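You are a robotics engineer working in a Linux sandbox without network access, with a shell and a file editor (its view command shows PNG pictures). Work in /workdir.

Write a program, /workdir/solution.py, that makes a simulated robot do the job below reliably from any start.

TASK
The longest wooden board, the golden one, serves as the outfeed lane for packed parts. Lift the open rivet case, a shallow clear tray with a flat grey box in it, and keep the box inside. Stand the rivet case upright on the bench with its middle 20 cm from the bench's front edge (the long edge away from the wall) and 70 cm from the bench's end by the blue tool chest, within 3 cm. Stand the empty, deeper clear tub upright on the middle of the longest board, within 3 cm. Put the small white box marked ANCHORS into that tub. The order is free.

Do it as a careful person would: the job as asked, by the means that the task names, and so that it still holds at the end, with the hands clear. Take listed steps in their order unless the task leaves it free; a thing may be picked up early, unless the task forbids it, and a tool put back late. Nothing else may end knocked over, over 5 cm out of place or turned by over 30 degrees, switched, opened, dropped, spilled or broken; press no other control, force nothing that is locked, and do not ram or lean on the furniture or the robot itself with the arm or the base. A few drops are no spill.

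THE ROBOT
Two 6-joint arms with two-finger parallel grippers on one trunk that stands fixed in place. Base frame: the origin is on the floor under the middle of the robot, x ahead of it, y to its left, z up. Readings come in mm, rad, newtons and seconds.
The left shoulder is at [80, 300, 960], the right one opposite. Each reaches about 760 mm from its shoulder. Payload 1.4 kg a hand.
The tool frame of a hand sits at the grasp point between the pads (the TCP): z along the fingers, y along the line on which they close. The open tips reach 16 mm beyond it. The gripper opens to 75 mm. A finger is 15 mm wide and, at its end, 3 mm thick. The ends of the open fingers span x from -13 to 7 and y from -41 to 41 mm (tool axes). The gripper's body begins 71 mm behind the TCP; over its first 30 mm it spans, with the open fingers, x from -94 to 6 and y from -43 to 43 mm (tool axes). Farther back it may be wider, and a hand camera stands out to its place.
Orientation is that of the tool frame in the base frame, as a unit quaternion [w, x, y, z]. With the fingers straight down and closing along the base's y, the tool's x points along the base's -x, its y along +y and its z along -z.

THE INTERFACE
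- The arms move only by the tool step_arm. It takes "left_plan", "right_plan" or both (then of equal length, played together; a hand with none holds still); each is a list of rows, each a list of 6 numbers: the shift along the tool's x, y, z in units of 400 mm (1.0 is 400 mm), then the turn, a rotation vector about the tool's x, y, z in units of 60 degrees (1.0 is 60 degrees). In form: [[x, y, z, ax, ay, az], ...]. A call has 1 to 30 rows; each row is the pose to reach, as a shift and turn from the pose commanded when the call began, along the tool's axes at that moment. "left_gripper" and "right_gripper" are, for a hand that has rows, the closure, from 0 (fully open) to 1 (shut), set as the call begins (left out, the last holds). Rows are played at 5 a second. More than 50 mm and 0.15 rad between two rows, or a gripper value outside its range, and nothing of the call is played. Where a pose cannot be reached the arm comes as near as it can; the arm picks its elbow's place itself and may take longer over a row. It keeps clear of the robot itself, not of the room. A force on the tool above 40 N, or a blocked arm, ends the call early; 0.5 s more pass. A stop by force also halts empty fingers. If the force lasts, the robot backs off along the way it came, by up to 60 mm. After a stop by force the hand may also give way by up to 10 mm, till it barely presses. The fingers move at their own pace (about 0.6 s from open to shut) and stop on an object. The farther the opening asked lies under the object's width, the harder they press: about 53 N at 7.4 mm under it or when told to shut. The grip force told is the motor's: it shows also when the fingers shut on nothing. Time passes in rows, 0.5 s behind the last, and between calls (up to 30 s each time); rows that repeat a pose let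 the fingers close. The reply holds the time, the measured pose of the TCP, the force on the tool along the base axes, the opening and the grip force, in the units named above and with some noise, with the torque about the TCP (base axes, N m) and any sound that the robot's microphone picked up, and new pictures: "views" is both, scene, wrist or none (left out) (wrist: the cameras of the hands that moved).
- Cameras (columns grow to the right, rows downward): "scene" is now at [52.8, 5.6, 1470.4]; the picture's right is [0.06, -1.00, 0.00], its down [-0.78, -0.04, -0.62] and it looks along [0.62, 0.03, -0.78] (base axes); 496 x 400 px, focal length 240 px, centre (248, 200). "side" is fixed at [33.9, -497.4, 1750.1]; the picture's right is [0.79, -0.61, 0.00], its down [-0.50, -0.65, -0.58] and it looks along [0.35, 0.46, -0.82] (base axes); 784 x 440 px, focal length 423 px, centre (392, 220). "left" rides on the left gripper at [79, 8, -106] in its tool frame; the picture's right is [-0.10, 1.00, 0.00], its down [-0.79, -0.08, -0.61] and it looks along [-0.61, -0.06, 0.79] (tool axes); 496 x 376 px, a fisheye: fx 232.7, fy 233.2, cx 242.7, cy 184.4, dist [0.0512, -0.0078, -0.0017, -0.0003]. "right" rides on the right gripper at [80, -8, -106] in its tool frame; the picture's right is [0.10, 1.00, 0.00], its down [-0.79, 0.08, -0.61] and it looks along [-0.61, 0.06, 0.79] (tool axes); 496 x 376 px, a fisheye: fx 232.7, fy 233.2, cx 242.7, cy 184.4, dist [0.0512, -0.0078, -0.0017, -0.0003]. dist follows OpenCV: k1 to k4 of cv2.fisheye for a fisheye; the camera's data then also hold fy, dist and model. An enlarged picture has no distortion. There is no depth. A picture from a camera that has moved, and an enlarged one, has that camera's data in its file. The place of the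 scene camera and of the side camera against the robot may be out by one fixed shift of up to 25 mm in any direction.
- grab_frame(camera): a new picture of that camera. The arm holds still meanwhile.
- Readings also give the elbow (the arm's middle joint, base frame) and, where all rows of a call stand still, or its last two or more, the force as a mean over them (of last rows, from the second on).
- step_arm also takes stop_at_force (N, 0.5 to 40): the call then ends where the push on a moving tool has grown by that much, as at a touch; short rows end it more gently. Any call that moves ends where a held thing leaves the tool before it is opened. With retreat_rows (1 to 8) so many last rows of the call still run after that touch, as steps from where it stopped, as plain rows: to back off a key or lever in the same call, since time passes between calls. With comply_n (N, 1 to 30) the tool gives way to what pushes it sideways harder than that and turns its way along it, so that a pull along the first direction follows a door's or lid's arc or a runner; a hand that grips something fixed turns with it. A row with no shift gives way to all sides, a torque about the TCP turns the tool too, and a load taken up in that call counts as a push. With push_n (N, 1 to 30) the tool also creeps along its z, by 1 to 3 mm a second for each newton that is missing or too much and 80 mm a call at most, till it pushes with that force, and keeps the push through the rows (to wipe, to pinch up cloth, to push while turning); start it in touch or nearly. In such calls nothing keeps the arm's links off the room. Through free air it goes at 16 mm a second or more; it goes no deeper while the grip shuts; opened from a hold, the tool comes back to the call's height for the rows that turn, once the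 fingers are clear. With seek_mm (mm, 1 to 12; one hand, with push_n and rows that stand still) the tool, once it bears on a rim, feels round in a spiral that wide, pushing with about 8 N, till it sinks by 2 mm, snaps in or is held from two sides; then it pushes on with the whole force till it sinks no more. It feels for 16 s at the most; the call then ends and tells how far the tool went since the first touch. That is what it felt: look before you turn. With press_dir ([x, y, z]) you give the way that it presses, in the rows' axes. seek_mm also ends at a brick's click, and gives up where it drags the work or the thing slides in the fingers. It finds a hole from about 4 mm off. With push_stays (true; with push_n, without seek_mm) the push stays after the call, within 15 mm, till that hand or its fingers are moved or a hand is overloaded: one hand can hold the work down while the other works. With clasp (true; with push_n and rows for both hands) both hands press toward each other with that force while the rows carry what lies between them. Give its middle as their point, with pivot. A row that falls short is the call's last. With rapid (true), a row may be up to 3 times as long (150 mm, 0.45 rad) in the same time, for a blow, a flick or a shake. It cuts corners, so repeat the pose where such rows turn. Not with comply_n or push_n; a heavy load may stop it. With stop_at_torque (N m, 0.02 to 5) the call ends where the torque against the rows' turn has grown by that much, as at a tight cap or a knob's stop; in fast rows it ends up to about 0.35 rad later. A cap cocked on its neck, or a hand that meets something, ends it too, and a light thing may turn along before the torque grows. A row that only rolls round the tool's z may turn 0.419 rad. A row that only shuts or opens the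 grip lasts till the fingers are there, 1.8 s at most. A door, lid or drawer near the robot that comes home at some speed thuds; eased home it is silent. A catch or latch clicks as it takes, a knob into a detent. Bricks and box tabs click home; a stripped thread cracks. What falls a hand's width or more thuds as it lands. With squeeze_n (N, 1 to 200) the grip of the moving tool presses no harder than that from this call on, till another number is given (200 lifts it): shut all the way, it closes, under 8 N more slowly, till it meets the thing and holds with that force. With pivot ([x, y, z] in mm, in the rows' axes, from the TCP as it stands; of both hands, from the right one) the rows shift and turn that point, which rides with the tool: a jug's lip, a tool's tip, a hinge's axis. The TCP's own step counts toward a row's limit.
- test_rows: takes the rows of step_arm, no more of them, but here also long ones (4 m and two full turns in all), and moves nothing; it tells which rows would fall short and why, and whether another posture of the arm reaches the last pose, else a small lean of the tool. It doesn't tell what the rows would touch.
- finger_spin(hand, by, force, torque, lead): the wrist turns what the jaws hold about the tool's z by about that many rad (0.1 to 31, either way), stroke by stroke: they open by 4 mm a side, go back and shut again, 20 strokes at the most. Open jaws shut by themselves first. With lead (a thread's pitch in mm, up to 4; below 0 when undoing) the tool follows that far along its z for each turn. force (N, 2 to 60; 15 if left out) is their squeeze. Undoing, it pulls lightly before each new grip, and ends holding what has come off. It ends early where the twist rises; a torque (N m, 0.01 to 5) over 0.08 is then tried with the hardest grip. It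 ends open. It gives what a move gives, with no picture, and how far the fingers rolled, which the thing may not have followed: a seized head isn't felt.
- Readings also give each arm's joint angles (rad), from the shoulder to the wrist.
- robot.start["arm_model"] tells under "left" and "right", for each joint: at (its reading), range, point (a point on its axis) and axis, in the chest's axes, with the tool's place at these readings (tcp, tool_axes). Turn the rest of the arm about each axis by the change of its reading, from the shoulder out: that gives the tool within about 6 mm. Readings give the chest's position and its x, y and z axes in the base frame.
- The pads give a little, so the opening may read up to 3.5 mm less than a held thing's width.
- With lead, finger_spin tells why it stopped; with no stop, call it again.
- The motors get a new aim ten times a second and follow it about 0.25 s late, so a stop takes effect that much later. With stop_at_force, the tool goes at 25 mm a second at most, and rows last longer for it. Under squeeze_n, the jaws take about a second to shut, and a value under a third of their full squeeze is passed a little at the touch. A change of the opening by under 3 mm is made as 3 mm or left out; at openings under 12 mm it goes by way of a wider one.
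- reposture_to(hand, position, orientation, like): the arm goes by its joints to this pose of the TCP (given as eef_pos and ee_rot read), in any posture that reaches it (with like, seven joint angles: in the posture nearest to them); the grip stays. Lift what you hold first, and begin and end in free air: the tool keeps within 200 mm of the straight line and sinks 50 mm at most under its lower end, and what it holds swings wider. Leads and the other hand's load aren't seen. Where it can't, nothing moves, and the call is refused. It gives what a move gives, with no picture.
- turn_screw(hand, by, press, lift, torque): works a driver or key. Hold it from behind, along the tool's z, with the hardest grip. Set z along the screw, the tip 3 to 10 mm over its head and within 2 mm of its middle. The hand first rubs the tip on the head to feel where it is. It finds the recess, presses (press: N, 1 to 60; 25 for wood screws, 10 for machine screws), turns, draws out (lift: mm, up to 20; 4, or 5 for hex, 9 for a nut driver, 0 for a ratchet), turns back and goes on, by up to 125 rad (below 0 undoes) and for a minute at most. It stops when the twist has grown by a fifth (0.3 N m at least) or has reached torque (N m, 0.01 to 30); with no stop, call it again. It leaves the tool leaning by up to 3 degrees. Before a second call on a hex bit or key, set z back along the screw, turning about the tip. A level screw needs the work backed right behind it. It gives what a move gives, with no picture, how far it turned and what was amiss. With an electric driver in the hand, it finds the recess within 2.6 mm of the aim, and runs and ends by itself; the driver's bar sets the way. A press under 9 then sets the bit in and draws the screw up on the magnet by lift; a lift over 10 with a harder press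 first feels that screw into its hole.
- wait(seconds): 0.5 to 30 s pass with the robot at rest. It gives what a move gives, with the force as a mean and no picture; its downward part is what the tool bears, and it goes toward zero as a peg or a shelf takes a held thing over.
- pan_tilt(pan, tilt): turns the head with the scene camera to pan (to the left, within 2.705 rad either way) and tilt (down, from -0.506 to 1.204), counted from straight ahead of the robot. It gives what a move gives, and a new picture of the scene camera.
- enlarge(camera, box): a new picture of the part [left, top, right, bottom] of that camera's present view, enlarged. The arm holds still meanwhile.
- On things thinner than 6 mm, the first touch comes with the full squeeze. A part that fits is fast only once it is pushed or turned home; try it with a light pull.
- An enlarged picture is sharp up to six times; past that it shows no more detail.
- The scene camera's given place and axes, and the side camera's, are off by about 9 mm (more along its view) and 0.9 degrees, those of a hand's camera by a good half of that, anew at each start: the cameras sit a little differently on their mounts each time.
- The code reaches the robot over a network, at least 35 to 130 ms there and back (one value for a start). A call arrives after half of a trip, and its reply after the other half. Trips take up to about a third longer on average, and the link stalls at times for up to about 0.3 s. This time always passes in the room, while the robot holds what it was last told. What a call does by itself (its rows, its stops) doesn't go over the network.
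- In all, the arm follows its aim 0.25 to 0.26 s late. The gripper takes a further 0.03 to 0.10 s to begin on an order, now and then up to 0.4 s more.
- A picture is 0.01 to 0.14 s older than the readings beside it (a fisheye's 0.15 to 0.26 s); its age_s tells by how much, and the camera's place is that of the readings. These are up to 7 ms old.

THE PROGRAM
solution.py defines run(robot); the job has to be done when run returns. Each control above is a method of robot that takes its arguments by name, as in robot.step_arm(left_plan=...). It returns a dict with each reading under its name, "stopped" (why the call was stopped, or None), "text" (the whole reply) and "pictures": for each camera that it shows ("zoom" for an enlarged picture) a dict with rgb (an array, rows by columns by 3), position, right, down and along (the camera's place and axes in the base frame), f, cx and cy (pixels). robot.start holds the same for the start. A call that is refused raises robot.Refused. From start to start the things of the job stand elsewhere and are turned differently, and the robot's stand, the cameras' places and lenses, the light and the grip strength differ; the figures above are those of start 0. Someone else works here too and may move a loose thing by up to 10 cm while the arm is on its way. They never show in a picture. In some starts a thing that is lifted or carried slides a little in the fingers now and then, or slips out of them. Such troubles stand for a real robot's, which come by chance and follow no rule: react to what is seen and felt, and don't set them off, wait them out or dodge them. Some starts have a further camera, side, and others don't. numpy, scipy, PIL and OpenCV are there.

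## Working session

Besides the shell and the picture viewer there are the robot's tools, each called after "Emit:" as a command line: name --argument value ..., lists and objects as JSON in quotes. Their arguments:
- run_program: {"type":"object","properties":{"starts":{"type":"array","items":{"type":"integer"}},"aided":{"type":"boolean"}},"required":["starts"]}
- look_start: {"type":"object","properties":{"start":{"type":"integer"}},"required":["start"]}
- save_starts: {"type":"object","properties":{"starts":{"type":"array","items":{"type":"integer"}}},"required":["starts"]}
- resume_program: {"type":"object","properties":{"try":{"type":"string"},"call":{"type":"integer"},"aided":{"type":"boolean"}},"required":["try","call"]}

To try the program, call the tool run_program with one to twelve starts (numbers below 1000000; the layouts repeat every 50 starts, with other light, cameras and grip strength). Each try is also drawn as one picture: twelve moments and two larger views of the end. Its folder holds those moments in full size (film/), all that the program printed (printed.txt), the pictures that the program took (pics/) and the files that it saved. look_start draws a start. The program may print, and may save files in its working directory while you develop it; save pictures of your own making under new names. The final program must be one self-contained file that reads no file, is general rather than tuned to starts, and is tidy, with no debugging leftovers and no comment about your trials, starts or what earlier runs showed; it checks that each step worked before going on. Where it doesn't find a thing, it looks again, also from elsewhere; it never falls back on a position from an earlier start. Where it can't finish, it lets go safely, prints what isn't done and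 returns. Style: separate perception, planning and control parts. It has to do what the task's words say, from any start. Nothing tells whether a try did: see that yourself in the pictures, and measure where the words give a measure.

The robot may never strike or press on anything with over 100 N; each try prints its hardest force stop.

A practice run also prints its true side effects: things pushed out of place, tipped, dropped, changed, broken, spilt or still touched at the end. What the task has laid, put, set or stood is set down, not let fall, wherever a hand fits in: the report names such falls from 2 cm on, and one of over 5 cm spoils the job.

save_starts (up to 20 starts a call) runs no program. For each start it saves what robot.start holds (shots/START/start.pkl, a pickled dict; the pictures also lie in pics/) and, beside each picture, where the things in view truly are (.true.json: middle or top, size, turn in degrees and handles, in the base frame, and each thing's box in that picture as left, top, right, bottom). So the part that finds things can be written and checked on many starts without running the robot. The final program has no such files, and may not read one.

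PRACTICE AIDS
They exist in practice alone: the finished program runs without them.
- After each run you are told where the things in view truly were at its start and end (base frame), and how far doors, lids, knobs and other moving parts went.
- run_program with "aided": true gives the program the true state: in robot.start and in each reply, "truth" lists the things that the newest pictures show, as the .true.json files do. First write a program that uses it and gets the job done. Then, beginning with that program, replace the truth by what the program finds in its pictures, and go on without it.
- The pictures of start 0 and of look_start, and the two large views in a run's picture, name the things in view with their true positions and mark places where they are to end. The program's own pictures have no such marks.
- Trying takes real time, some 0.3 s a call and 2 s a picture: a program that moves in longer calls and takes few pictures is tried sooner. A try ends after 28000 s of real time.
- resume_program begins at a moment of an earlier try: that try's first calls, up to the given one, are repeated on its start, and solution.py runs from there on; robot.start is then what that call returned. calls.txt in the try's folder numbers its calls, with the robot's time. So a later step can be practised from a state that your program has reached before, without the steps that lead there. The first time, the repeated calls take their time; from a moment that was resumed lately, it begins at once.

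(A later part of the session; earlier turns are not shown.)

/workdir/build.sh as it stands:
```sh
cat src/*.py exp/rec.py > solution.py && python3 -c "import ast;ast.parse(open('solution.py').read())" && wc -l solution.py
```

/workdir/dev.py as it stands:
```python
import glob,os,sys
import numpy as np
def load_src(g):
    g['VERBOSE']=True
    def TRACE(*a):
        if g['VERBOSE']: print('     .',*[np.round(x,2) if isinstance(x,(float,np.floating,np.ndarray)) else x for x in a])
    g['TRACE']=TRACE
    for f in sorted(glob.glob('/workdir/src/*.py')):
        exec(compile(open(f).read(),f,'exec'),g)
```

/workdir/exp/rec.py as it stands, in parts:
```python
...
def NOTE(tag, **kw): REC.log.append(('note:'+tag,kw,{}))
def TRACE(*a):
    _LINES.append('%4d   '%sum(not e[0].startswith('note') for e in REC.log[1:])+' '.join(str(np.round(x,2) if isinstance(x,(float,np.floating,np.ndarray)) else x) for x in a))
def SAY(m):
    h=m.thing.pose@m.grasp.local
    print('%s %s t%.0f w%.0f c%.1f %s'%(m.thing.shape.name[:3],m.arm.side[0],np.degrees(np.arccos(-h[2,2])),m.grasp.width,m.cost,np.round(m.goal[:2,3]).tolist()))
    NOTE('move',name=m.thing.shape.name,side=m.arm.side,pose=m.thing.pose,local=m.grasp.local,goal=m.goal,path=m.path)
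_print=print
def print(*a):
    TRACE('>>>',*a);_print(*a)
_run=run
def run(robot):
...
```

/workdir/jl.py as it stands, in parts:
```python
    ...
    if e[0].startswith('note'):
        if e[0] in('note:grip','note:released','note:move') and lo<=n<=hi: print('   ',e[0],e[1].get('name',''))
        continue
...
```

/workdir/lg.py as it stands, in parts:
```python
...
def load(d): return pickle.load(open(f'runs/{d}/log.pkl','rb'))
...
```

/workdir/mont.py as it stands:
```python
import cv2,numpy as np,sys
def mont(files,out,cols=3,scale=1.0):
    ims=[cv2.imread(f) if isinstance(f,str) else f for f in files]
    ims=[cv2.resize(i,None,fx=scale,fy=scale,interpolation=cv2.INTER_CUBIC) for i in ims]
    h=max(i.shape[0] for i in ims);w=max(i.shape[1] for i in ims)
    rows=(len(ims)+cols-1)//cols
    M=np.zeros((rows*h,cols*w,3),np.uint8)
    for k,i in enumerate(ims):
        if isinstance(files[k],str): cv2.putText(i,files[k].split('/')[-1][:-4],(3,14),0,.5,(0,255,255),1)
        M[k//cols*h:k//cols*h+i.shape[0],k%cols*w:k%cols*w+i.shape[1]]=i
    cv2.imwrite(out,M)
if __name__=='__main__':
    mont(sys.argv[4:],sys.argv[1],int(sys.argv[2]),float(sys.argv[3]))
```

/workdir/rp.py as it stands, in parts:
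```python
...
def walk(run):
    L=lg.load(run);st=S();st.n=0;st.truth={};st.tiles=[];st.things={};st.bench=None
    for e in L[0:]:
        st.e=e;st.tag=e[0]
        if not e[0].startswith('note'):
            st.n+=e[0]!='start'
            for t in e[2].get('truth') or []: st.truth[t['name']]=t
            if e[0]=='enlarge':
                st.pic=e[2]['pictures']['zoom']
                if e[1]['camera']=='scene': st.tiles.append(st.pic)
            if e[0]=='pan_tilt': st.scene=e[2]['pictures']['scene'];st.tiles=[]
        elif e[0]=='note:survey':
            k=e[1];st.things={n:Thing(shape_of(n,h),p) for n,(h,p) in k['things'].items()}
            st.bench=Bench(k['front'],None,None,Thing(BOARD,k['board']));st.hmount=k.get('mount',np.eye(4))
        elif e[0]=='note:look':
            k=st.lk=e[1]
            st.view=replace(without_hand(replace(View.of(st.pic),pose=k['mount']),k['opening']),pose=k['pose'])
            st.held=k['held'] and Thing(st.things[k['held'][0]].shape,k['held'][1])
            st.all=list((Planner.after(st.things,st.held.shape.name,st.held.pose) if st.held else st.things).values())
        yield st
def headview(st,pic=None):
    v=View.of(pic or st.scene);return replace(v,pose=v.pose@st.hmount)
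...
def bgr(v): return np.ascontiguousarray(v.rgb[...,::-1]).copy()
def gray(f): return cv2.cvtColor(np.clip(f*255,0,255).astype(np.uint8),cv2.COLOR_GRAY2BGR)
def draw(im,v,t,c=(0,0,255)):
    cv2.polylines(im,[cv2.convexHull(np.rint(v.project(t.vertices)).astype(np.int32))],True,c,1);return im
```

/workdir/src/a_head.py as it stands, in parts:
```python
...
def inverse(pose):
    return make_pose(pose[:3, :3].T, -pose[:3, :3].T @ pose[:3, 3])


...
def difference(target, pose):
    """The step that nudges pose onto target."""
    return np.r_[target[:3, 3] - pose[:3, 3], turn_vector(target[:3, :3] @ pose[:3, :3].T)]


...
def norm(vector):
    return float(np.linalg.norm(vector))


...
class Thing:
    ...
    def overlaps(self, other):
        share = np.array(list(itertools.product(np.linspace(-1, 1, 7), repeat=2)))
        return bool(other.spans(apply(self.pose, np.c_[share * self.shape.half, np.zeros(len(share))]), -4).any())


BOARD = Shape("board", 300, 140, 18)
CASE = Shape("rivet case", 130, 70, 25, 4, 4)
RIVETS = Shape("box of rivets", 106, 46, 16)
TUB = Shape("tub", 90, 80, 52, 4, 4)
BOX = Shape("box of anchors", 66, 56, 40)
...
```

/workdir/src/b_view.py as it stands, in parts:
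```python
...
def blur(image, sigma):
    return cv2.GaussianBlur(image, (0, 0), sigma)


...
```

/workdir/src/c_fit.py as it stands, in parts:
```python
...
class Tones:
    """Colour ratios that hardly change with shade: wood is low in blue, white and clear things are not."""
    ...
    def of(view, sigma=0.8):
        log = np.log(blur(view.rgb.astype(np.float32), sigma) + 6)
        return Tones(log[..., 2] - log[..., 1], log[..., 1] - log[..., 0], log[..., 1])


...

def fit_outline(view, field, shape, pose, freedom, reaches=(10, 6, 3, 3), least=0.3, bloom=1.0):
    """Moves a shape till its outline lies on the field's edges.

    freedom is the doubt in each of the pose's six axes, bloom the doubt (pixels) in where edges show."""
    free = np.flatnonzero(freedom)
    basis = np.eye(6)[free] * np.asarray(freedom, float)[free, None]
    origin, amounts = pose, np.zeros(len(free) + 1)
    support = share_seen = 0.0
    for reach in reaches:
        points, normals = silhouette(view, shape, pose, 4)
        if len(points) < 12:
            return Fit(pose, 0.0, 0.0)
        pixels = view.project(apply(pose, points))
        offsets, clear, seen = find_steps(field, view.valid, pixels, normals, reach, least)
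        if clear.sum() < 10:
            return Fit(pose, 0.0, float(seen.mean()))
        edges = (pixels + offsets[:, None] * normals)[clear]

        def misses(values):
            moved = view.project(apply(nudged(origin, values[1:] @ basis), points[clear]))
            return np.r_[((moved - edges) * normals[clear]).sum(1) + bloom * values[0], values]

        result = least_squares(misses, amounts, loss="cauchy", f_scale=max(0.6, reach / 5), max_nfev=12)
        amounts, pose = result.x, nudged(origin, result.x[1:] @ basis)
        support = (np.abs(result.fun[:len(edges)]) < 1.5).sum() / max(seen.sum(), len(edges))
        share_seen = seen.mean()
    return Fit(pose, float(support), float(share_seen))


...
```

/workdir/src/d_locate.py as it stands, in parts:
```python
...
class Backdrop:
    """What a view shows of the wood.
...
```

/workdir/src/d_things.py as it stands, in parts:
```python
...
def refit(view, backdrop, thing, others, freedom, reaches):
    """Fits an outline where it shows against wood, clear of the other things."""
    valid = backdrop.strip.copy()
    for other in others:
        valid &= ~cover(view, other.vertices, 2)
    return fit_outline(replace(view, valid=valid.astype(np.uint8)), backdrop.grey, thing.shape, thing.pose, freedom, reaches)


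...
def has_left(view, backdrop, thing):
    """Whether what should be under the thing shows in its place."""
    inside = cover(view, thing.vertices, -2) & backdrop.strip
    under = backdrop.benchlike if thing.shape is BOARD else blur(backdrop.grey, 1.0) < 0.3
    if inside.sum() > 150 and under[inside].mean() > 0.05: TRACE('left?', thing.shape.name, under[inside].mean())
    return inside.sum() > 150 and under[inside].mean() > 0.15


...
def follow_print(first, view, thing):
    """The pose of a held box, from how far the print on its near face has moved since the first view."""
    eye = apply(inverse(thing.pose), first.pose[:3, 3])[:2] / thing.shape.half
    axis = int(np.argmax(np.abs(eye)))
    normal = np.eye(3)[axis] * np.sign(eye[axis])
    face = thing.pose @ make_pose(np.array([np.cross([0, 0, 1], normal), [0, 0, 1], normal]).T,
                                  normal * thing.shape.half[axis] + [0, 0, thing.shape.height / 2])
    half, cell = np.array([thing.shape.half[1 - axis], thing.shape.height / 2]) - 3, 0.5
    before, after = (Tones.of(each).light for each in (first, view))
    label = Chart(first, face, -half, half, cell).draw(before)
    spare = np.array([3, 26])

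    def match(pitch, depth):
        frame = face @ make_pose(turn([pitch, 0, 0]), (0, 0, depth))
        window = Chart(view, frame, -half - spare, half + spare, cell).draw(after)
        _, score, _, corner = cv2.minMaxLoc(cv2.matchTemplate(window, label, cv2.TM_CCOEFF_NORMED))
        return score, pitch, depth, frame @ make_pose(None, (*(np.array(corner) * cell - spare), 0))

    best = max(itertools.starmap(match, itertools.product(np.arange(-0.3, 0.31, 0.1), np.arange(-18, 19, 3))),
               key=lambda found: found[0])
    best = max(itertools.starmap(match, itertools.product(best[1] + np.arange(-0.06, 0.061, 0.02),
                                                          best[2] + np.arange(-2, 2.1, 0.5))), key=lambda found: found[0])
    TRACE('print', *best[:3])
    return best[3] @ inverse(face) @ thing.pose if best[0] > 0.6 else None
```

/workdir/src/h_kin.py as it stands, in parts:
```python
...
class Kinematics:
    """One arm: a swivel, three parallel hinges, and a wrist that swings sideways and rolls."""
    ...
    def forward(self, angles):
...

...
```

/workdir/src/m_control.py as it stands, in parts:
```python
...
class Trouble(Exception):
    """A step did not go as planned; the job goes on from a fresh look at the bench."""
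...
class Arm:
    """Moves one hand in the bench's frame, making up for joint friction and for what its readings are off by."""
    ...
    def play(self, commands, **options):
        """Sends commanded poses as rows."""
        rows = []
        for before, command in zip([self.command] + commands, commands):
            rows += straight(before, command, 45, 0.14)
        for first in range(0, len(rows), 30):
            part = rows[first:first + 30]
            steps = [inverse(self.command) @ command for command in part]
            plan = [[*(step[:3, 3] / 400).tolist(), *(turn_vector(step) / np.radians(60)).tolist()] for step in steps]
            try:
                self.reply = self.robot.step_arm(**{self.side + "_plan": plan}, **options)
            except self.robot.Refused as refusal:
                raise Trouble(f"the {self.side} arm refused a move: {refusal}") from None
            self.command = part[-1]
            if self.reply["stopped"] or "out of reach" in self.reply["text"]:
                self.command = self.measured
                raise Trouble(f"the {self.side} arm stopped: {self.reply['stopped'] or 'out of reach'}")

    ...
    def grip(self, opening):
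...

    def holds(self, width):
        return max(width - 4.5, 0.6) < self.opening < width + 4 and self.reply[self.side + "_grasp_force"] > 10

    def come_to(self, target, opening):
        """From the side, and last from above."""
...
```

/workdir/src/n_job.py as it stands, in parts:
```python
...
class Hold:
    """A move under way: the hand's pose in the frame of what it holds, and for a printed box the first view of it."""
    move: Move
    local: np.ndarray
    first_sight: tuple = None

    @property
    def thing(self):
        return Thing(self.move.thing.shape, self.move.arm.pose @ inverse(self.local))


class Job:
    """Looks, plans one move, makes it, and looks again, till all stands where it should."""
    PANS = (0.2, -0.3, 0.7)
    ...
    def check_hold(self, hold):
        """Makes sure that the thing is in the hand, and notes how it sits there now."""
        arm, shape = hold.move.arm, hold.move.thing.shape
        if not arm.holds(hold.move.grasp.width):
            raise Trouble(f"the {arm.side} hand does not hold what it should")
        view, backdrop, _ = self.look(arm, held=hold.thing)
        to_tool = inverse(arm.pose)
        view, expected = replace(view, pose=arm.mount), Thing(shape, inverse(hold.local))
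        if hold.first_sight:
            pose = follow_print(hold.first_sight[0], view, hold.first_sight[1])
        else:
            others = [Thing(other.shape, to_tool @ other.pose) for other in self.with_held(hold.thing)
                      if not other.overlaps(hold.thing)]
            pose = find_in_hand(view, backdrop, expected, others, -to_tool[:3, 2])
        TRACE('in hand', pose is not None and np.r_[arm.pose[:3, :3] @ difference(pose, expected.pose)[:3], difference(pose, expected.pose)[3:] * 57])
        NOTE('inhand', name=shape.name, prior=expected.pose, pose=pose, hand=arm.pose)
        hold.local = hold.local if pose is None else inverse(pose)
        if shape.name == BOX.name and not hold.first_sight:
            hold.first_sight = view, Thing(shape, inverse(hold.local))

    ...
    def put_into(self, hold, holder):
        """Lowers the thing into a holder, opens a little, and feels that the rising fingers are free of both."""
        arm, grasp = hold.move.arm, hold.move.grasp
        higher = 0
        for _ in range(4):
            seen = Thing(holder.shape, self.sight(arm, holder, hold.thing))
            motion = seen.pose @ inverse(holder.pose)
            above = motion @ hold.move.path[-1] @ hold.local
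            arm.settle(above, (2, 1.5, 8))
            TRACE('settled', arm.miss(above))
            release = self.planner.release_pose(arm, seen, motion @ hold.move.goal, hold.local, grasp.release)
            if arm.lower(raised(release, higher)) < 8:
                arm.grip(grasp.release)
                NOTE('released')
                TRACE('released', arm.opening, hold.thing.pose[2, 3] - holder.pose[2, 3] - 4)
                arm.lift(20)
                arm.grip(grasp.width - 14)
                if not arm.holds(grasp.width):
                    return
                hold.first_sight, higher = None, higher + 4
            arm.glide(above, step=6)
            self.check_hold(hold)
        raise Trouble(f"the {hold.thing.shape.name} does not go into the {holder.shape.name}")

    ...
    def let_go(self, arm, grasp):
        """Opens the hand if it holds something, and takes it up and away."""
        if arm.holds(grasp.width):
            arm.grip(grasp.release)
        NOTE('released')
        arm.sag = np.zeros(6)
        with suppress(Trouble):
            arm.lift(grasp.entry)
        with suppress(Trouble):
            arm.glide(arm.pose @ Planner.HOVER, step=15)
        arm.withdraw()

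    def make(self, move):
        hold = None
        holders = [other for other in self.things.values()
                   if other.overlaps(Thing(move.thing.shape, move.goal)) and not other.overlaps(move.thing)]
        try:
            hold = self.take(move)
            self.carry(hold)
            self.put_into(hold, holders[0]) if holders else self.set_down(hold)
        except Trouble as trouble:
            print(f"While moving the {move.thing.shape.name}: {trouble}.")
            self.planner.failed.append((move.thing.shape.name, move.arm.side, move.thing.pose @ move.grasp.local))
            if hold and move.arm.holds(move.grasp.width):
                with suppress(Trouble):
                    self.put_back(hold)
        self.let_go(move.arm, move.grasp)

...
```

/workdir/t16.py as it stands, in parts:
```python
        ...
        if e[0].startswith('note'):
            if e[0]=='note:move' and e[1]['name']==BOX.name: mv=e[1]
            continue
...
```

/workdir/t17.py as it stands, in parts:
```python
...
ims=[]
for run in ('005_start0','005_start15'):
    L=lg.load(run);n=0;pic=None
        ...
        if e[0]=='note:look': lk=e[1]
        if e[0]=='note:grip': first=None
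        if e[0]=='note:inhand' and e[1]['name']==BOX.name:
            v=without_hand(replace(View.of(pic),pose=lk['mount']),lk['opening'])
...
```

View /workdir/view/pm.png

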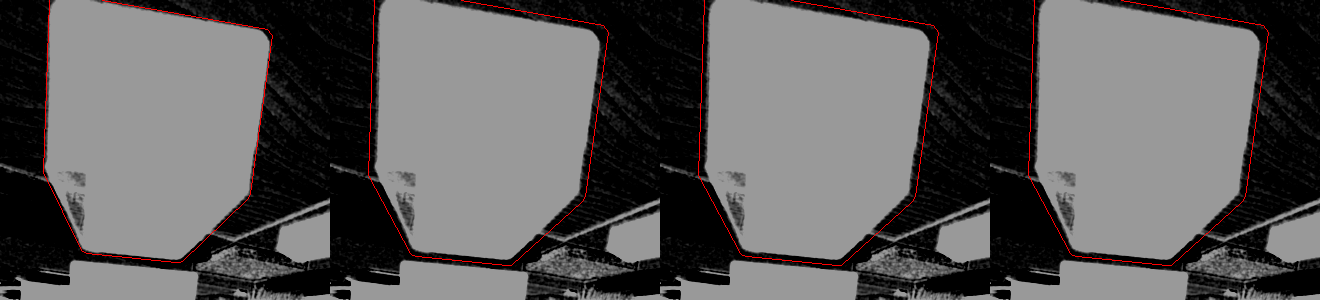

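```bash
cd /workdir && python3 - <<'EOF'
p='src/c_fit.py';s=open(p).read()
s=s.replace("+ bloom * values[0], values]","+ bloom * np.tanh(values[0]), values]").replace("bloom the doubt (pixels) in where edges show","bloom how far (pixels) all edges may show off their place").replace("bloom=1.0","bloom=1.3")
open(p,'w').write(s)
p='src/d_things.py';s=open(p).read()
s=s.replace("    before, after = (Tones.of(each).light for each in (first, view))\n","    before, after = (Tones.of(each).light - Tones.of(each, 4).light for each in (first, view))\n")
s=s.replace("    before, after = (Tones.of(each).light - Tones.of(each, 4).light for each in (first, view))\n","    before, after = (np.clip(Tones.of(each).light - Tones.of(each, 4).light, -0.15, 0.15) for each in (first, view))\n")
s=s.replace("under = backdrop.benchlike if thing.shape is BOARD else blur(backdrop.grey, 1.0) < 0.3","""under = blur(backdrop.grey, 1.0) < 0.3
    if thing.shape is BOARD:
        under = cv2.morphologyEx(backdrop.benchlike.astype(np.uint8), cv2.MORPH_OPEN, np.ones((7, 7), np.uint8))""")
open(p,'w').write(s)
EOF
cat > t18.py <<'EOF'
from rp import *
ims=[]
for run in ('007_start15','005_start0','007_start0'):
  first=None
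  for st in walk(run):
    if st.tag=='note:grip': first=None
    if st.tag=='note:inhand' and st.e[1]['name']==BOX.name:
        v=replace(st.view,pose=st.lk['mount'])
        if first is None: first=v,Thing(BOX,st.e[1]['pose'])
        else: print(st.n,end='');follow_print(first[0],v,first[1])
    if st.tag=='note:look' and st.n in (381,210):
        b=Backdrop.of(st.view,st.bench,st.all);t=st.things[TUB.name]
        others=[o for o in st.all if not o.overlaps(t)]+[st.held]
        f=refit(st.view,b,t,others,[4,4,4,0,0,0.03],(12,7,3,3));print(f.support,f.seen,difference(f.pose,t.pose))
    if st.tag=='pan_tilt' and st.n in (30,107,377):
        v=headview(st);b=Backdrop.of(v,st.bench,st.things.values())
        print(run,st.n);has_left(v,b,st.bench.board)
        ims+=[draw(bgr(v),v,st.bench.board)[100:260,180:380],draw(gray(b.benchlike*1.),v,st.bench.board)[100:260,180:380]]
mont(ims,'view/pm.png',4,1.6)
EOF
python3 t18.py
```

```text
007_start15 30
     . left? board 0.05
179     . print 0.98 0.0 0.0
182     . print 0.99 0.0 0.0
185     . print 0.96 0.0 0.0
364     . print 0.99 0.0 0.0
367     . print 0.98 0.0 0.0
370     . print 0.97 0.0 0.0
373     . print 0.97 0.0 0.0
376     . print 0.95 0.0 0.0
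007_start15 377
379     . print 0.91 0.0 0.0
0.8778625954198473 0.6428571428571429 [ 0.8   1.03 -1.56  0.    0.    0.01]
005_start0 30
106     . print 0.93 0.02 0.5
005_start0 107
     . left? board 0.08
1.0 0.6616541353383458 [ 2.13  2.39 -0.08  0.    0.   -0.  ]
210     . print 0.97 0.0 0.0
007_start0 30
116     . print 0.99 0.0 0.0
```

View /workdir/view/pm.png

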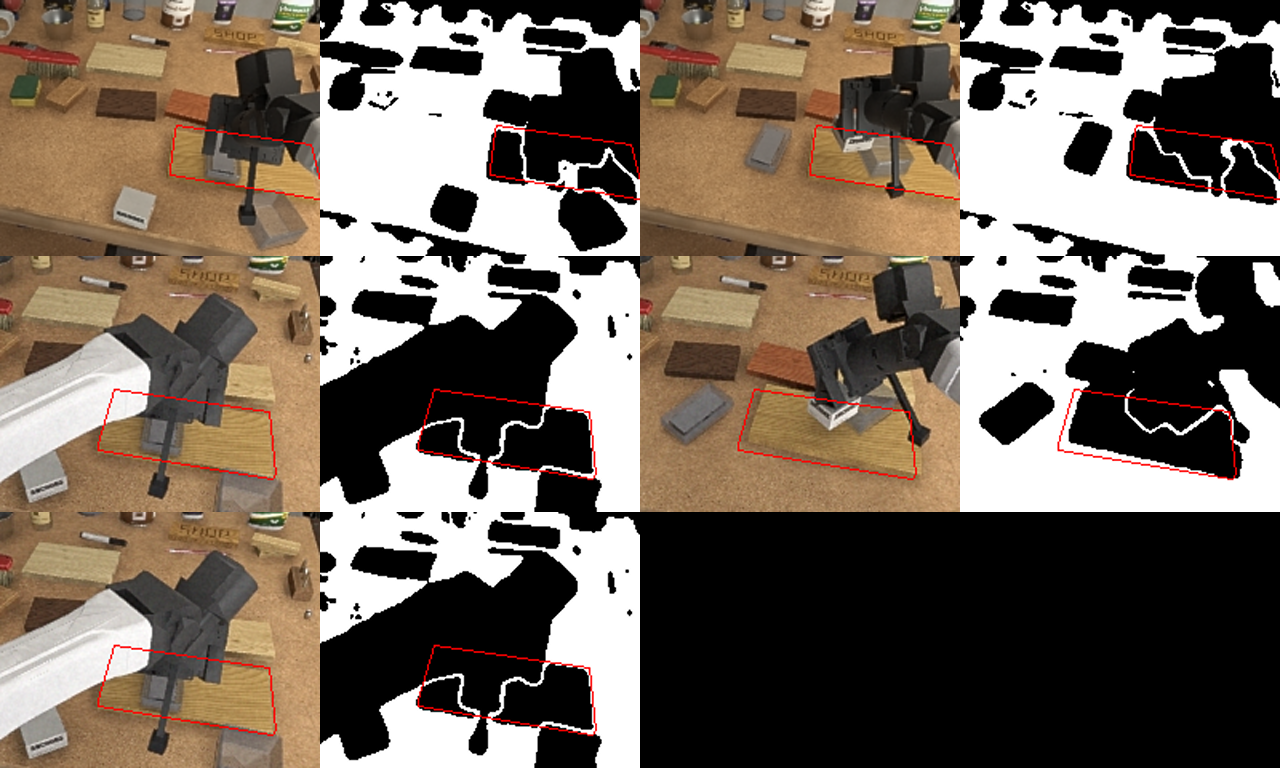

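```bash
cd /workdir && python3 - <<'EOF'
p='src/n_job.py';s=open(p).read()
s=s.replace('''        if arm.holds(grasp.width):
            arm.grip(grasp.release)
        NOTE''','''        if arm.squeezes:
            arm.grip(max(grasp.release, arm.opening + 4))
        NOTE''')
s=s.replace("if hold and move.arm.holds(move.grasp.width):","if hold and move.arm.squeezes:")
s=s.replace("                if not arm.holds(grasp.width):\n                    return","                if not arm.squeezes:\n                    return")
s=s.replace("if not arm.holds(hold.move.grasp.width):","if not arm.squeezes or abs(arm.opening + 1 - hold.move.grasp.width) > 4:")
open(p,'w').write(s)
p='src/m_control.py';s=open(p).read()
s=s.replace('''    def holds(self, width):
        return max(width - 4.5, 0.6) < self.opening < width + 4 and self.reply[self.side + "_grasp_force"] > 10

''','')
s=s.replace('''    @property
    def angles(self):''','''    @property
    def squeezes(self):
        """Whether the fingers press on something between them."""
        return self.opening > 0.6 and self.reply[self.side + "_grasp_force"] > 10

    @property
    def angles(self):''')
s=s.replace("""raise Trouble(f"the {self.side} arm stopped: {self.reply['stopped'] or 'out of reach'}")""","""raise Trouble((self.reply["stopped"] or f"out of the {self.side} arm's reach").split(";")[0])""")
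open(p,'w').write(s)
EOF
bash build.sh
```

```text
1751 solution.py
```

Emit:
run_program --starts '[1,2,3,4,5,6]' --aided true

```text
start 1: the program ran to its end; ended at 652 s after 299 calls; force stops 0; side effects: none; picture: runs/008_start1/film.png
truly, at the start (base frame, mm): rivet case middle [590.0, -90.0, 950.0], turned -90.0 degrees; bench wing top top [870.0, 180.0, 920.0], turned -90.0 degrees; wall anchor tub middle [429.0, -174.0, 946.0], turned -80.0 degrees; oak sign board middle [590.0, -130.0, 929.0], turned -90.0 degrees; box of anchors middle [422.0, 39.0, 940.0], turned 68.0 degrees; box of rivets middle [590.0, -90.0, 950.0], turned -90.0 degrees; sanding block middle [735.0, 305.0, 935.0], turned -18.0 degrees; sponge middle [725.0, 415.0, 936.0]
truly, at the end (base frame, mm): rivet case middle [590.0, -90.0, 950.0], turned -90.0 degrees; bench wing top top [870.0, 180.0, 920.0], turned -90.0 degrees; wall anchor tub middle [429.0, -174.0, 946.0], turned -80.0 degrees; oak sign board middle [590.0, -130.0, 929.0], turned -90.0 degrees; box of anchors middle [422.0, 39.0, 940.0], turned 68.0 degrees
riv r t45 w70 c6.2 [580.0, 109.0]
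While moving the rivet case: the rivet case has been moved.
riv r t45 w70 c7.2 [580.0, 109.0]
While moving the rivet case: the rivet case has been moved.
riv r t45 w70 c8.3 [580.0, 109.0]
While moving the rivet case: the rivet case has been moved.
riv r t45 w70 c9.3 [580.0, 109.0]
While moving the rivet case: the rivet case has been moved.
riv r t45 w70 c10.3 [580.0, 109.0]
While moving the rivet case: the rivet case has been moved.
riv r t45 w70 c11.3 [580.0, 109.0]
While moving the rivet case: the rivet case has been moved.
riv r t45 w70 c12.2 [580.0, 109.0]
While moving the rivet case: the rivet case has been moved.
riv r t45 w70 c13.3 [580.0, 109.0]
While moving the rivet case: the rivet case has been moved.
riv r t45 w70 c14.2 [580.0, 109.0]
While moving the rivet case: the rivet case has been moved.
riv r t45 w70 c15.3 [580.0, 109.0]
While moving the rivet case: the rivet case has been moved.
riv r t45 w70 c16.2 [580.0, 109.0]
While moving the rivet case: the rivet case has been moved.
riv r t45 w70 c17.2 [580.0, 109.0]
While moving the rivet case: the rivet case has been moved.
riv r t45 w70 c18.3 [580.0, 109.0]
While moving the rivet case: the rivet case has been moved.
riv r t45 w70 c19.2 [580.0, 109.0]
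While moving the rivet case: the rivet case has been moved.
riv r t45 w70 c20.2 [580.0, 109.0]
While moving the rivet case: the rivet case has been moved.
riv r t45 w70 c21.2 [580.0, 109.0]
While moving the rivet case: the rivet case has been moved.
riv r t45 w70 c22.2 [580.0, 109.0]
While moving the rivet case: the rivet case has been moved.
riv r t45 w70 c23.3 [580.0, 109.0]
While moving the rivet case: the rivet case has been moved.
Not in place: rivet case, tub, box of anchors.

start 2: the program ran to its end; ended at 444 s after 262 calls; force stops 0; side effects: none; picture: runs/008_start2/film.png
truly, at the start (base frame, mm): rivet case middle [590.0, -90.0, 950.0], turned -90.0 degrees; bench wing top top [870.0, 180.0, 920.0], turned -90.0 degrees; wall anchor tub middle [440.0, -117.0, 946.0], turned -14.0 degrees; oak sign board middle [590.0, -130.0, 929.0], turned -90.0 degrees; box of anchors middle [451.0, 80.0, 940.0], turned -24.0 degrees; box of rivets middle [590.0, -90.0, 950.0], turned -90.0 degrees; sanding block middle [735.0, 305.0, 935.0], turned -18.0 degrees; sponge middle [725.0, 415.0, 936.0]
truly, at the end (base frame, mm): rivet case middle [587.0, 115.0, 932.0], turned -60.0 degrees; bench wing top top [870.0, 180.0, 920.0], turned -90.0 degrees; wall anchor tub middle [594.0, -128.0, 964.0], turned -30.0 degrees; oak sign board middle [590.0, -130.0, 929.0], turned -90.0 degrees; box of anchors middle [595.0, -128.0, 962.0], turned -31.0 degrees
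tub r t27 w4 c21.0 [457.0, -231.0]
box l t24 w56 c11.4 [459.0, 289.0]
While moving the box of anchors: the box of anchors has been moved.
riv r t51 w70 c11.1 [594.0, -31.0]
riv l t48 w70 c6.6 [588.0, 109.0]
tub r t54 w4 c5.1 [594.0, -131.0]
box r t54 w66 c5.2 [597.0, -131.0]
While moving the box of anchors: the right arm cannot reach along its way.
box r t57 w66 c9.4 [597.0, -131.0]
All is in place.

start 3: the program ran to its end; ended at 309 s after 192 calls; force stops 0; side effects: none; picture: runs/008_start3/film.png
truly, at the start (base frame, mm): rivet case middle [640.0, -90.0, 950.0], turned -90.0 degrees; bench wing top top [920.0, 180.0, 920.0], turned -90.0 degrees; wall anchor tub middle [500.0, -128.0, 946.0], turned 122.0 degrees; oak sign board middle [640.0, -130.0, 929.0], turned -90.0 degrees; box of anchors middle [489.0, 0.0, 940.0], turned -141.0 degrees; box of rivets middle [640.0, -90.0, 950.0], turned -90.0 degrees
truly, at the end (base frame, mm): rivet case middle [632.0, 108.0, 932.0], turned -90.0 degrees; bench wing top top [920.0, 180.0, 920.0], turned -90.0 degrees; wall anchor tub middle [647.0, -128.0, 964.0], turned 149.0 degrees; oak sign board middle [640.0, -130.0, 929.0], turned -90.0 degrees; box of anchors middle [647.0, -129.0, 962.0], turned 150.0 degrees
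tub r t27 w4 c11.2 [533.0, -347.0]
While moving the tub: the tub has been moved.
riv r t51 w70 c7.3 [544.0, 133.0]
riv l t45 w70 c1.6 [639.0, 105.0]
tub r t57 w4 c4.7 [638.0, -129.0]
box r t69 w56 c8.2 [646.0, -131.0]
All is in place.

start 4: the program ran to its end; ended at 357 s after 219 calls; force stops 0; side effects: none; picture: runs/008_start4/film.png
truly, at the start (base frame, mm): rivet case middle [590.0, -90.0, 950.0], turned -90.0 degrees; bench wing top top [870.0, 180.0, 920.0], turned -90.0 degrees; wall anchor tub middle [448.0, -137.0, 946.0], turned -107.0 degrees; oak sign board middle [590.0, -130.0, 929.0], turned -90.0 degrees; box of anchors middle [437.0, 29.0, 940.0], turned -12.0 degrees; box of rivets middle [590.0, -90.0, 950.0], turned -90.0 degrees; sanding block middle [735.0, 305.0, 935.0], turned -18.0 degrees; sponge middle [725.0, 415.0, 936.0]
truly, at the end (base frame, mm): rivet case middle [582.0, 116.0, 932.0], turned -90.0 degrees; bench wing top top [870.0, 180.0, 920.0], turned -90.0 degrees; wall anchor tub middle [593.0, -130.0, 964.0], turned -140.0 degrees; oak sign board middle [590.0, -130.0, 929.0], turned -90.0 degrees; box of anchors middle [595.0, -130.0, 962.0], turned 39.0 degrees
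tub r t24 w4 c10.1 [489.0, -346.0]
riv r t48 w70 c6.6 [489.0, 174.0]
riv l t39 w70 c1.2 [585.0, 117.0]
tub r t48 w4 c2.8 [591.0, -126.0]
box r t51 w56 c1.9 [594.0, -126.0]
All is in place.

start 5: the program ran to its end; ended at 427 s after 268 calls; force stops 0; side effects: none; picture: runs/008_start5/film.png
truly, at the start (base frame, mm): rivet case middle [690.0, -40.0, 950.0], turned -90.0 degrees; bench wing top top [970.0, 230.0, 920.0], turned -90.0 degrees; wall anchor tub middle [540.0, -106.0, 946.0], turned 124.0 degrees; oak sign board middle [690.0, -80.0, 929.0], turned -90.0 degrees; box of anchors middle [546.0, 53.0, 940.0], turned -160.0 degrees; box of rivets middle [690.0, -40.0, 950.0], turned -90.0 degrees; sanding block middle [835.0, 355.0, 935.0], turned -18.0 degrees
truly, at the end (base frame, mm): rivet case middle [665.0, 165.0, 932.0], turned -98.0 degrees; bench wing top top [970.0, 230.0, 920.0], turned -90.0 degrees; wall anchor tub middle [685.0, -81.0, 964.0], turned -172.0 degrees; oak sign board middle [690.0, -80.0, 929.0], turned -90.0 degrees; box of anchors middle [683.0, -81.0, 962.0], turned -172.0 degrees
box r t48 w56 c25.8 [561.0, -202.0]
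tub r t45 w4 c21.9 [596.0, -321.0]
riv r t57 w70 c15.5 [592.0, 159.0]
riv l t48 w70 c6.6 [680.0, 176.0]
While moving the rivet case: stopped in row 14 (left hand): the held thing left the tool.
tub r t60 w4 c8.0 [689.0, -60.0]
box r t66 w56 c3.7 [691.0, -62.0]
While moving the box of anchors: stopped in row 7 (right hand): the held thing left the tool.
box r t66 w56 c4.4 [691.0, -62.0]
All is in place.

start 6: the program ran to its end; ended at 246 s after 147 calls; force stops 0; side effects: none; picture: runs/008_start6/film.png
truly, at the start (base frame, mm): rivet case middle [590.0, -140.0, 950.0], turned -90.0 degrees; bench wing top top [870.0, 130.0, 920.0], turned -90.0 degrees; wall anchor tub middle [436.0, -324.0, 946.0], turned -8.0 degrees; oak sign board middle [590.0, -180.0, 929.0], turned -90.0 degrees; box of anchors middle [452.0, -11.0, 940.0], turned -81.0 degrees; sponge middle [725.0, 365.0, 936.0]; rubber stamp middle [700.0, 475.0, 959.0], turned -78.0 degrees; sanding block middle [735.0, 255.0, 935.0], turned -18.0 degrees
truly, at the end (base frame, mm): rivet case middle [580.0, 66.0, 932.0], turned -40.0 degrees; bench wing top top [870.0, 130.0, 920.0], turned -90.0 degrees; wall anchor tub middle [590.0, -178.0, 964.0], turned -11.0 degrees; oak sign board middle [590.0, -180.0, 929.0], turned -90.0 degrees; box of anchors middle [591.0, -178.0, 962.0], turned 169.0 degrees
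riv r t45 w70 c4.6 [588.0, 52.0]
tub r t42 w4 c2.0 [601.0, -191.0]
box r t51 w56 c2.4 [602.0, -189.0]
All is in place.
```

```bash
cd /workdir && python3 - <<'EOF'
p='exp/rec.py';s=open(p).read()
s=s.replace("    print('%s %s t%.0f","    TRACE('>>> %s %s t%.0f")
s=s.replace("    TRACE('>>>',*a);_print(*a)","    TRACE('>>>',*a)\n    if not str(a[0]).startswith('While'): _print(*a)")
open(p,'w').write(s)
EOF
cat > rep.py <<'EOF'
from rp import *
import glob,os
NM={CASE.name:'rivet case',TUB.name:'wall anchor tub',BOX.name:'box of anchors',RIVETS.name:'box of rivets','board':'oak sign board'}
def tv(t): return np.r_[t['centre'],t['yaw'],t['tilt']]
def report(run):
    out=[];last={};cur=None;holding=False;slide=0;rot=0;lines=open(f'runs/{run}/trace.txt').read().split('\n');ev=[]
    for l in lines:
        if '>>>' in l: ev.append((int(l[:4]),0,l[11:].replace('While moving the ','!').replace('rivet case','case').replace('box of anchors','box')[:70]))
        if ' released ' in l: ev.append((int(l[:4]),1,'drop'+l.split()[-1]))
        if 'in hand False' in l: ev.append((int(l[:4]),1,'unseen'))
        if ' sight ' in l and float(l.split()[2])<0.75: ev.append((int(l[:4]),1,'sight'+l.split()[2]))
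    b0=None
    for st in walk(run):
        if st.tag=='note:move': cur=st.e[1]['name'];holding=False
        if st.tag=='note:grip': holding=True
        if st.tag=='note:released': holding=False
        if st.tag=='note:inhand' and st.e[1]['pose'] is not None:
            d=difference(st.e[1]['pose'],st.e[1]['prior'])
            if norm(d[:3])>4.5 or norm(d[3:])>0.08: ev.append((st.n,1,'slid%.0f/%.0f°'%(norm(d[:3]),np.degrees(norm(d[3:])))))
        if st.tag=='note:survey':
            for k,n in NM.items():
                if n in st.truth and k!='board' and k!=RIVETS.name:
                    if k not in st.things: ev.append((st.n,-1,'MISSING '+k[:3]))
                    elif st.truth[n]['tilt']>3: ev.append((st.n,-1,'TILT %s %d'%(k[:3],st.truth[n]['tilt'])))
        if not st.tag.startswith('note'):
            for k,n in NM.items():
                if n not in st.truth or k==RIVETS.name: continue
                v=tv(st.truth[n])
                if n in last and not (k==cur and (holding or last.get('h'))) and norm(v[:2]-last[n][:2])>4: ev.append((st.n,1,'MOVED %s %.0f'%(k[:3],norm(v[:2]-last[n][:2]))))
                last[n]=v
            last['h']=holding
            if b0 is None and 'oak sign board' in st.truth: b0=np.array(st.truth['oak sign board']['centre'])
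    T=st.truth
    if T:
        c,t,b,bo=(np.array(T[n]['centre']) for n in ('rivet case','wall anchor tub','box of anchors','oak sign board'))
        fin='case %.0f tub %.0f box %.0f/%.0f'%(norm((c-b0-[-5,240,0])[:2]),norm((t-bo)[:2]),norm((b-t)[:2]),(b-t)[2])
    else: fin=''
    import re
    print(run,fin,'|',' '.join(('\n   ' if k==0 and e[0]!='!' and False else '')+(f'[{n}]' if k else '| ')+re.sub(r' \[.*\]','',e) for n,k,e in sorted(ev,key=lambda x:x[:2])))
for a in sys.argv[1:]:
    for d in sorted(glob.glob(f'runs/{a}*'),key=lambda d:(d[:8],int(d.split('start')[1]))): report(os.path.basename(d))
EOF
python3 rep.py 008_start2 008_start3 008_start4 008_start5 008_start6; sed -n 1,22p runs/008_start1/trace.txt
```

```text
008_start2 case 5 tub 4 box 1/-2 | | tub r t27 w4 c21.0 | box l t24 w56 c11.4 [63]MOVED box 80 | !box: the box has been moved. | riv r t51 w70 c11.1 | riv l t48 w70 c6.6 | tub r t54 w4 c5.1 | box r t54 w66 c5.2 | !box: the right arm cannot reach along its way. | box r t57 w66 c9.4 [248]drop12.98 | All is in place.
008_start3 case 4 tub 7 box 1/-2 | | tub r t27 w4 c11.2 [32]MOVED tub 53 | !tub: the tub has been moved. | riv r t51 w70 c7.3 [60]unseen [63]unseen | riv l t45 w70 c1.6 [92]slid7/7° [96]slid6/6° | tub r t57 w4 c4.7 | box r t69 w56 c8.2 [159]unseen [177]drop18.7 | All is in place.
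008_start4 case 7 tub 3 box 2/-2 | | tub r t24 w4 c10.1 [39]slid5/1° | riv r t48 w70 c6.6 [83]unseen | riv l t39 w70 c1.2 [117]slid6/5° | tub r t48 w4 c2.8 | box r t51 w56 c1.9 [205]drop7.67 | All is in place.
008_start5 case 21 tub 5 box 2/-2 | | box r t48 w56 c25.8 | tub r t45 w4 c21.9 | riv r t57 w70 c15.5 [117]unseen | riv l t48 w70 c6.6 | !case: stopped in row 14 (left hand): the held thing left the tool. | tub r t60 w4 c8.0 [183]unseen [186]unseen | box r t66 w56 c3.7 | !box: stopped in row 7 (right hand): the held thing left the tool. | box r t66 w56 c4.4 [254]drop15.77 | All is in place.
008_start6 case 8 tub 2 box 1/-2 | | riv r t45 w70 c4.6 | tub r t42 w4 c2.0 | box r t51 w56 c2.4 [133]drop17.92 | All is in place.
  17   board 0.89 [-0.01 -0.03  0.    0.    0.    0.  ]
  17   thing box of anchors 40 1.0 0.62
  17   thing rivet case 25 0.93 0.21
  17   thing tub 52 0.87 -0.02
  17   content box of rivets 0.32 0.46
  17   lid 0.89 [-2.53 -0.18  0.    0.    0.   -0.  ]
  21   locate 0 366
  21   look [  3.67  -0.78 -16.19  -1.43   1.65   0.58]
  28   locate 0 266
  28   look [ -3.36   9.15 -19.24   1.84   3.08  -3.25]
  29   >>> riv r t45 w70 c6.2 [580.0, 109.0]
  33   locate 0 0
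  33   locate 8.0 0
  33   locate -8.0 0
  33   look [0. 0. 0. 0. 0. 0.]
  33   sight 0.31 0.65 [ 0.6  -0.03  0.8   0.    0.   -2.07]
  33   left? rivet case 0.25
  33   >>> While moving the rivet case: the rivet case has been moved.
  44   board 0.87 [ 0.04  0.    0.    0.    0.   -0.  ]
  44   thing box of anchors 40 1.0 0.62
  44   thing rivet case 25 0.94 0.22
  44   thing tub 52 0.83 -0.02
```

```bash
cd /workdir && cat > lv.py <<'EOF'
from rp import *
ims=[]
for a in sys.argv[2:]:
  run,ns=a.split(':');ns=list(map(int,ns.split(',')))
  for st in walk(run):
    if st.tag=='note:look' and st.n in ns:
        b=Backdrop.of(st.view,st.bench,st.all);im=bgr(st.view);g=gray(b.grey*0.7*np.where(b.strip,1,0.4));g[...,1][b.bare]=90
        for t in st.all+[st.bench.board]: draw(im,st.view,t);draw(g,st.view,t)
        cv2.putText(im,str(st.n),(3,16),0,.6,(0,255,255),2)
        ims+=[im[:380],g[:380]]
mont(ims,'view/pm.png',4,float(sys.argv[1]))
EOF
python3 lv.py 0.75 008_start1:28,33 008_start3:60,159 008_start5:117,183
```

```text
(no output)
```

View /workdir/view/pm.png

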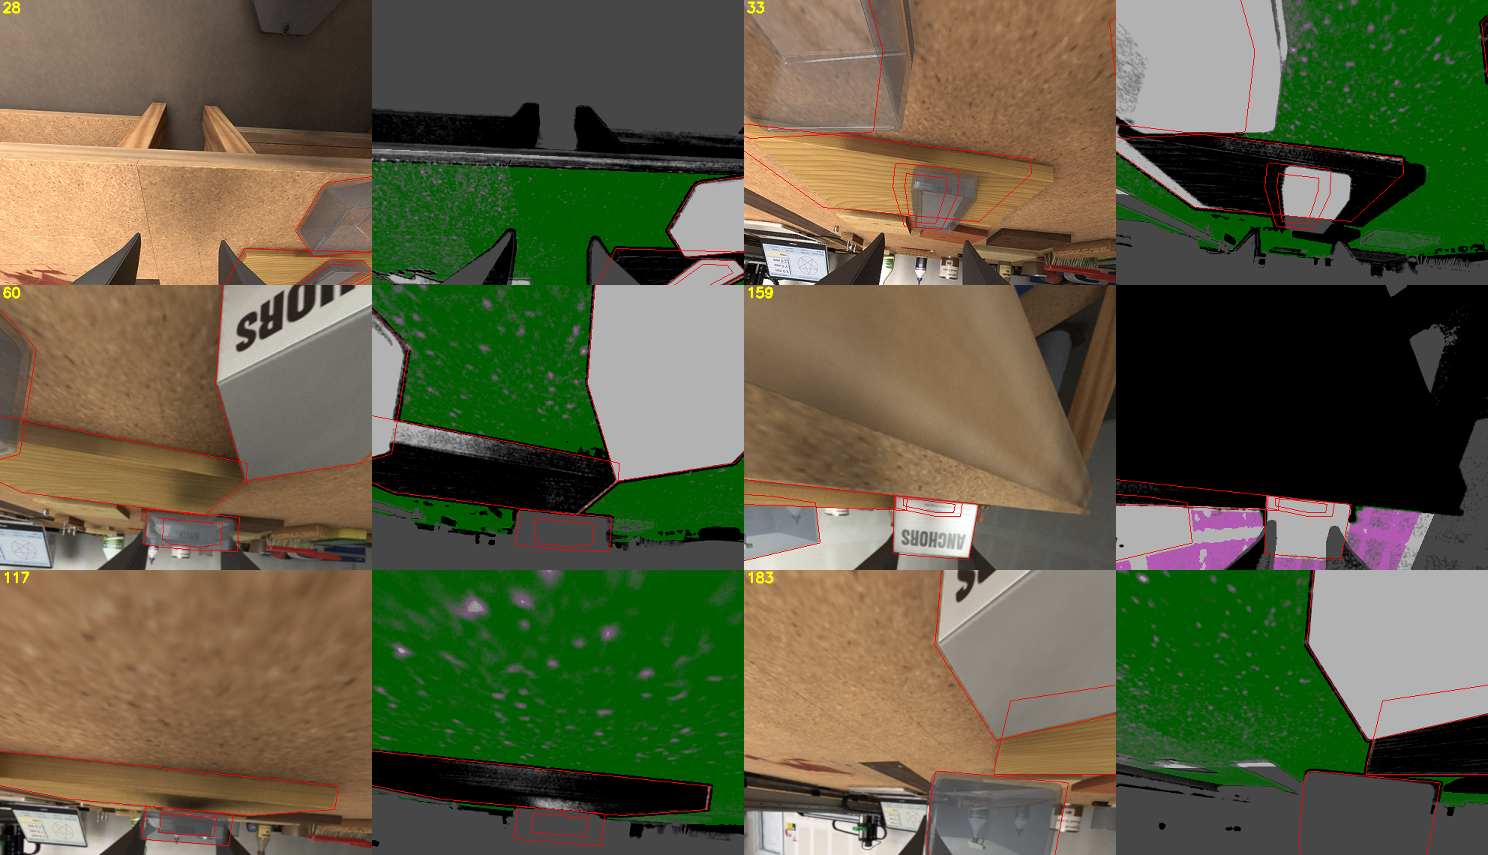

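```bash
cd /workdir && cat > coll.py <<'EOF'
from rp import *
import pickle,glob,os
class R: pass
D={}
for d in sorted(glob.glob('runs/00[5-9]*')+glob.glob('runs/01*')):
    run=os.path.basename(d)
    if not os.path.exists(d+'/log.pkl'): continue
    rows=[];rep=None
    for st in walk(run):
        if st.tag=='start': r=R();r.start=st.e[2];arms={s:Arm(r,s) for s in('left','right')};prev={s:None for s in arms}
        if not st.tag.startswith('note'):
            rep=st.e[2]
            if st.tag=='step_arm':
                for s in arms:
                    if s+'_plan' in st.e[1]: prev[s]=arms[s].angles;arms[s].reply=rep
        if st.tag=='note:look' and st.lk['found']:
            a=arms[st.lk['side']];a.reply=rep
            rows.append(dict(n=st.n,side=a.side,q=a.angles,prev=prev[a.side],meas=a.measured,true=st.lk['hand'],before=st.lk['before'],held=st.lk['held'] and st.lk['held'][0]))
    D[run]=(r.start['arm_model'],{k:r.start[k] for k in ('chest axes','chest position')},rows)
pickle.dump(D,open('looks.pkl','wb'))
EOF
python3 coll.py; cat > t19.py <<'EOF'
from rp import *
import pickle
D=pickle.load(open('looks.pkl','rb'))
np.set_printoptions(precision=1)
def jac(K,q):
    p=K.forward(q);return np.array([difference(K.forward(q+np.eye(6)[j]*1e-4),p)/1e-4 for j in range(6)]).T
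for run in ('008_start5','008_start2'):
    model,ch,rows=D[run];rows=[r for r in rows if r['side']=='right']
    K=Kinematics({'arm_model':model,**ch},'right')
    for r in rows[::2]:
        d=difference(r['true'],r['meas']);dl=inverse(r['meas'])[:3,:3]@d[3:]
        print(r['n'],'q',np.degrees(r['q']).round().tolist(),'dp',d[:3],'drot world',np.degrees(d[3:]),'tool',np.degrees(dl),(r['held'] or '')[:3])
EOF
python3 t19.py
```

```text
Traceback (most recent call last):
  File "/workdir/coll.py", line 18, in <module>
    rows.append(dict(n=st.n,side=a.side,q=a.angles,prev=prev[a.side],meas=a.measured,true=st.lk['hand'],before=st.lk['before'],held=st.lk['held'] and st.lk['held'][0]))
                                          ^^^^^^^^
  File "/workdir/src/m_control.py", line 83, in angles
    return self.kinematics.solve([self.measured])[0][0]
                                  ^^^^^^^^^^^^^
  File "/workdir/src/m_control.py", line 65, in measured
    w, x, y, z = self.reply[self.side + "_ee_rot"]
                 ~~~~~~~~~~^^^^^^^^^^^^^^^^^^^^^^^
KeyError: 'left_ee_rot'
Traceback (most recent call last):
  File "/workdir/t19.py", line 3, in <module>
    D=pickle.load(open('looks.pkl','rb'))
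                  ~~~~^^^^^^^^^^^^^^^^^^
FileNotFoundError: [Errno 2] No such file or directory: 'looks.pkl'
```

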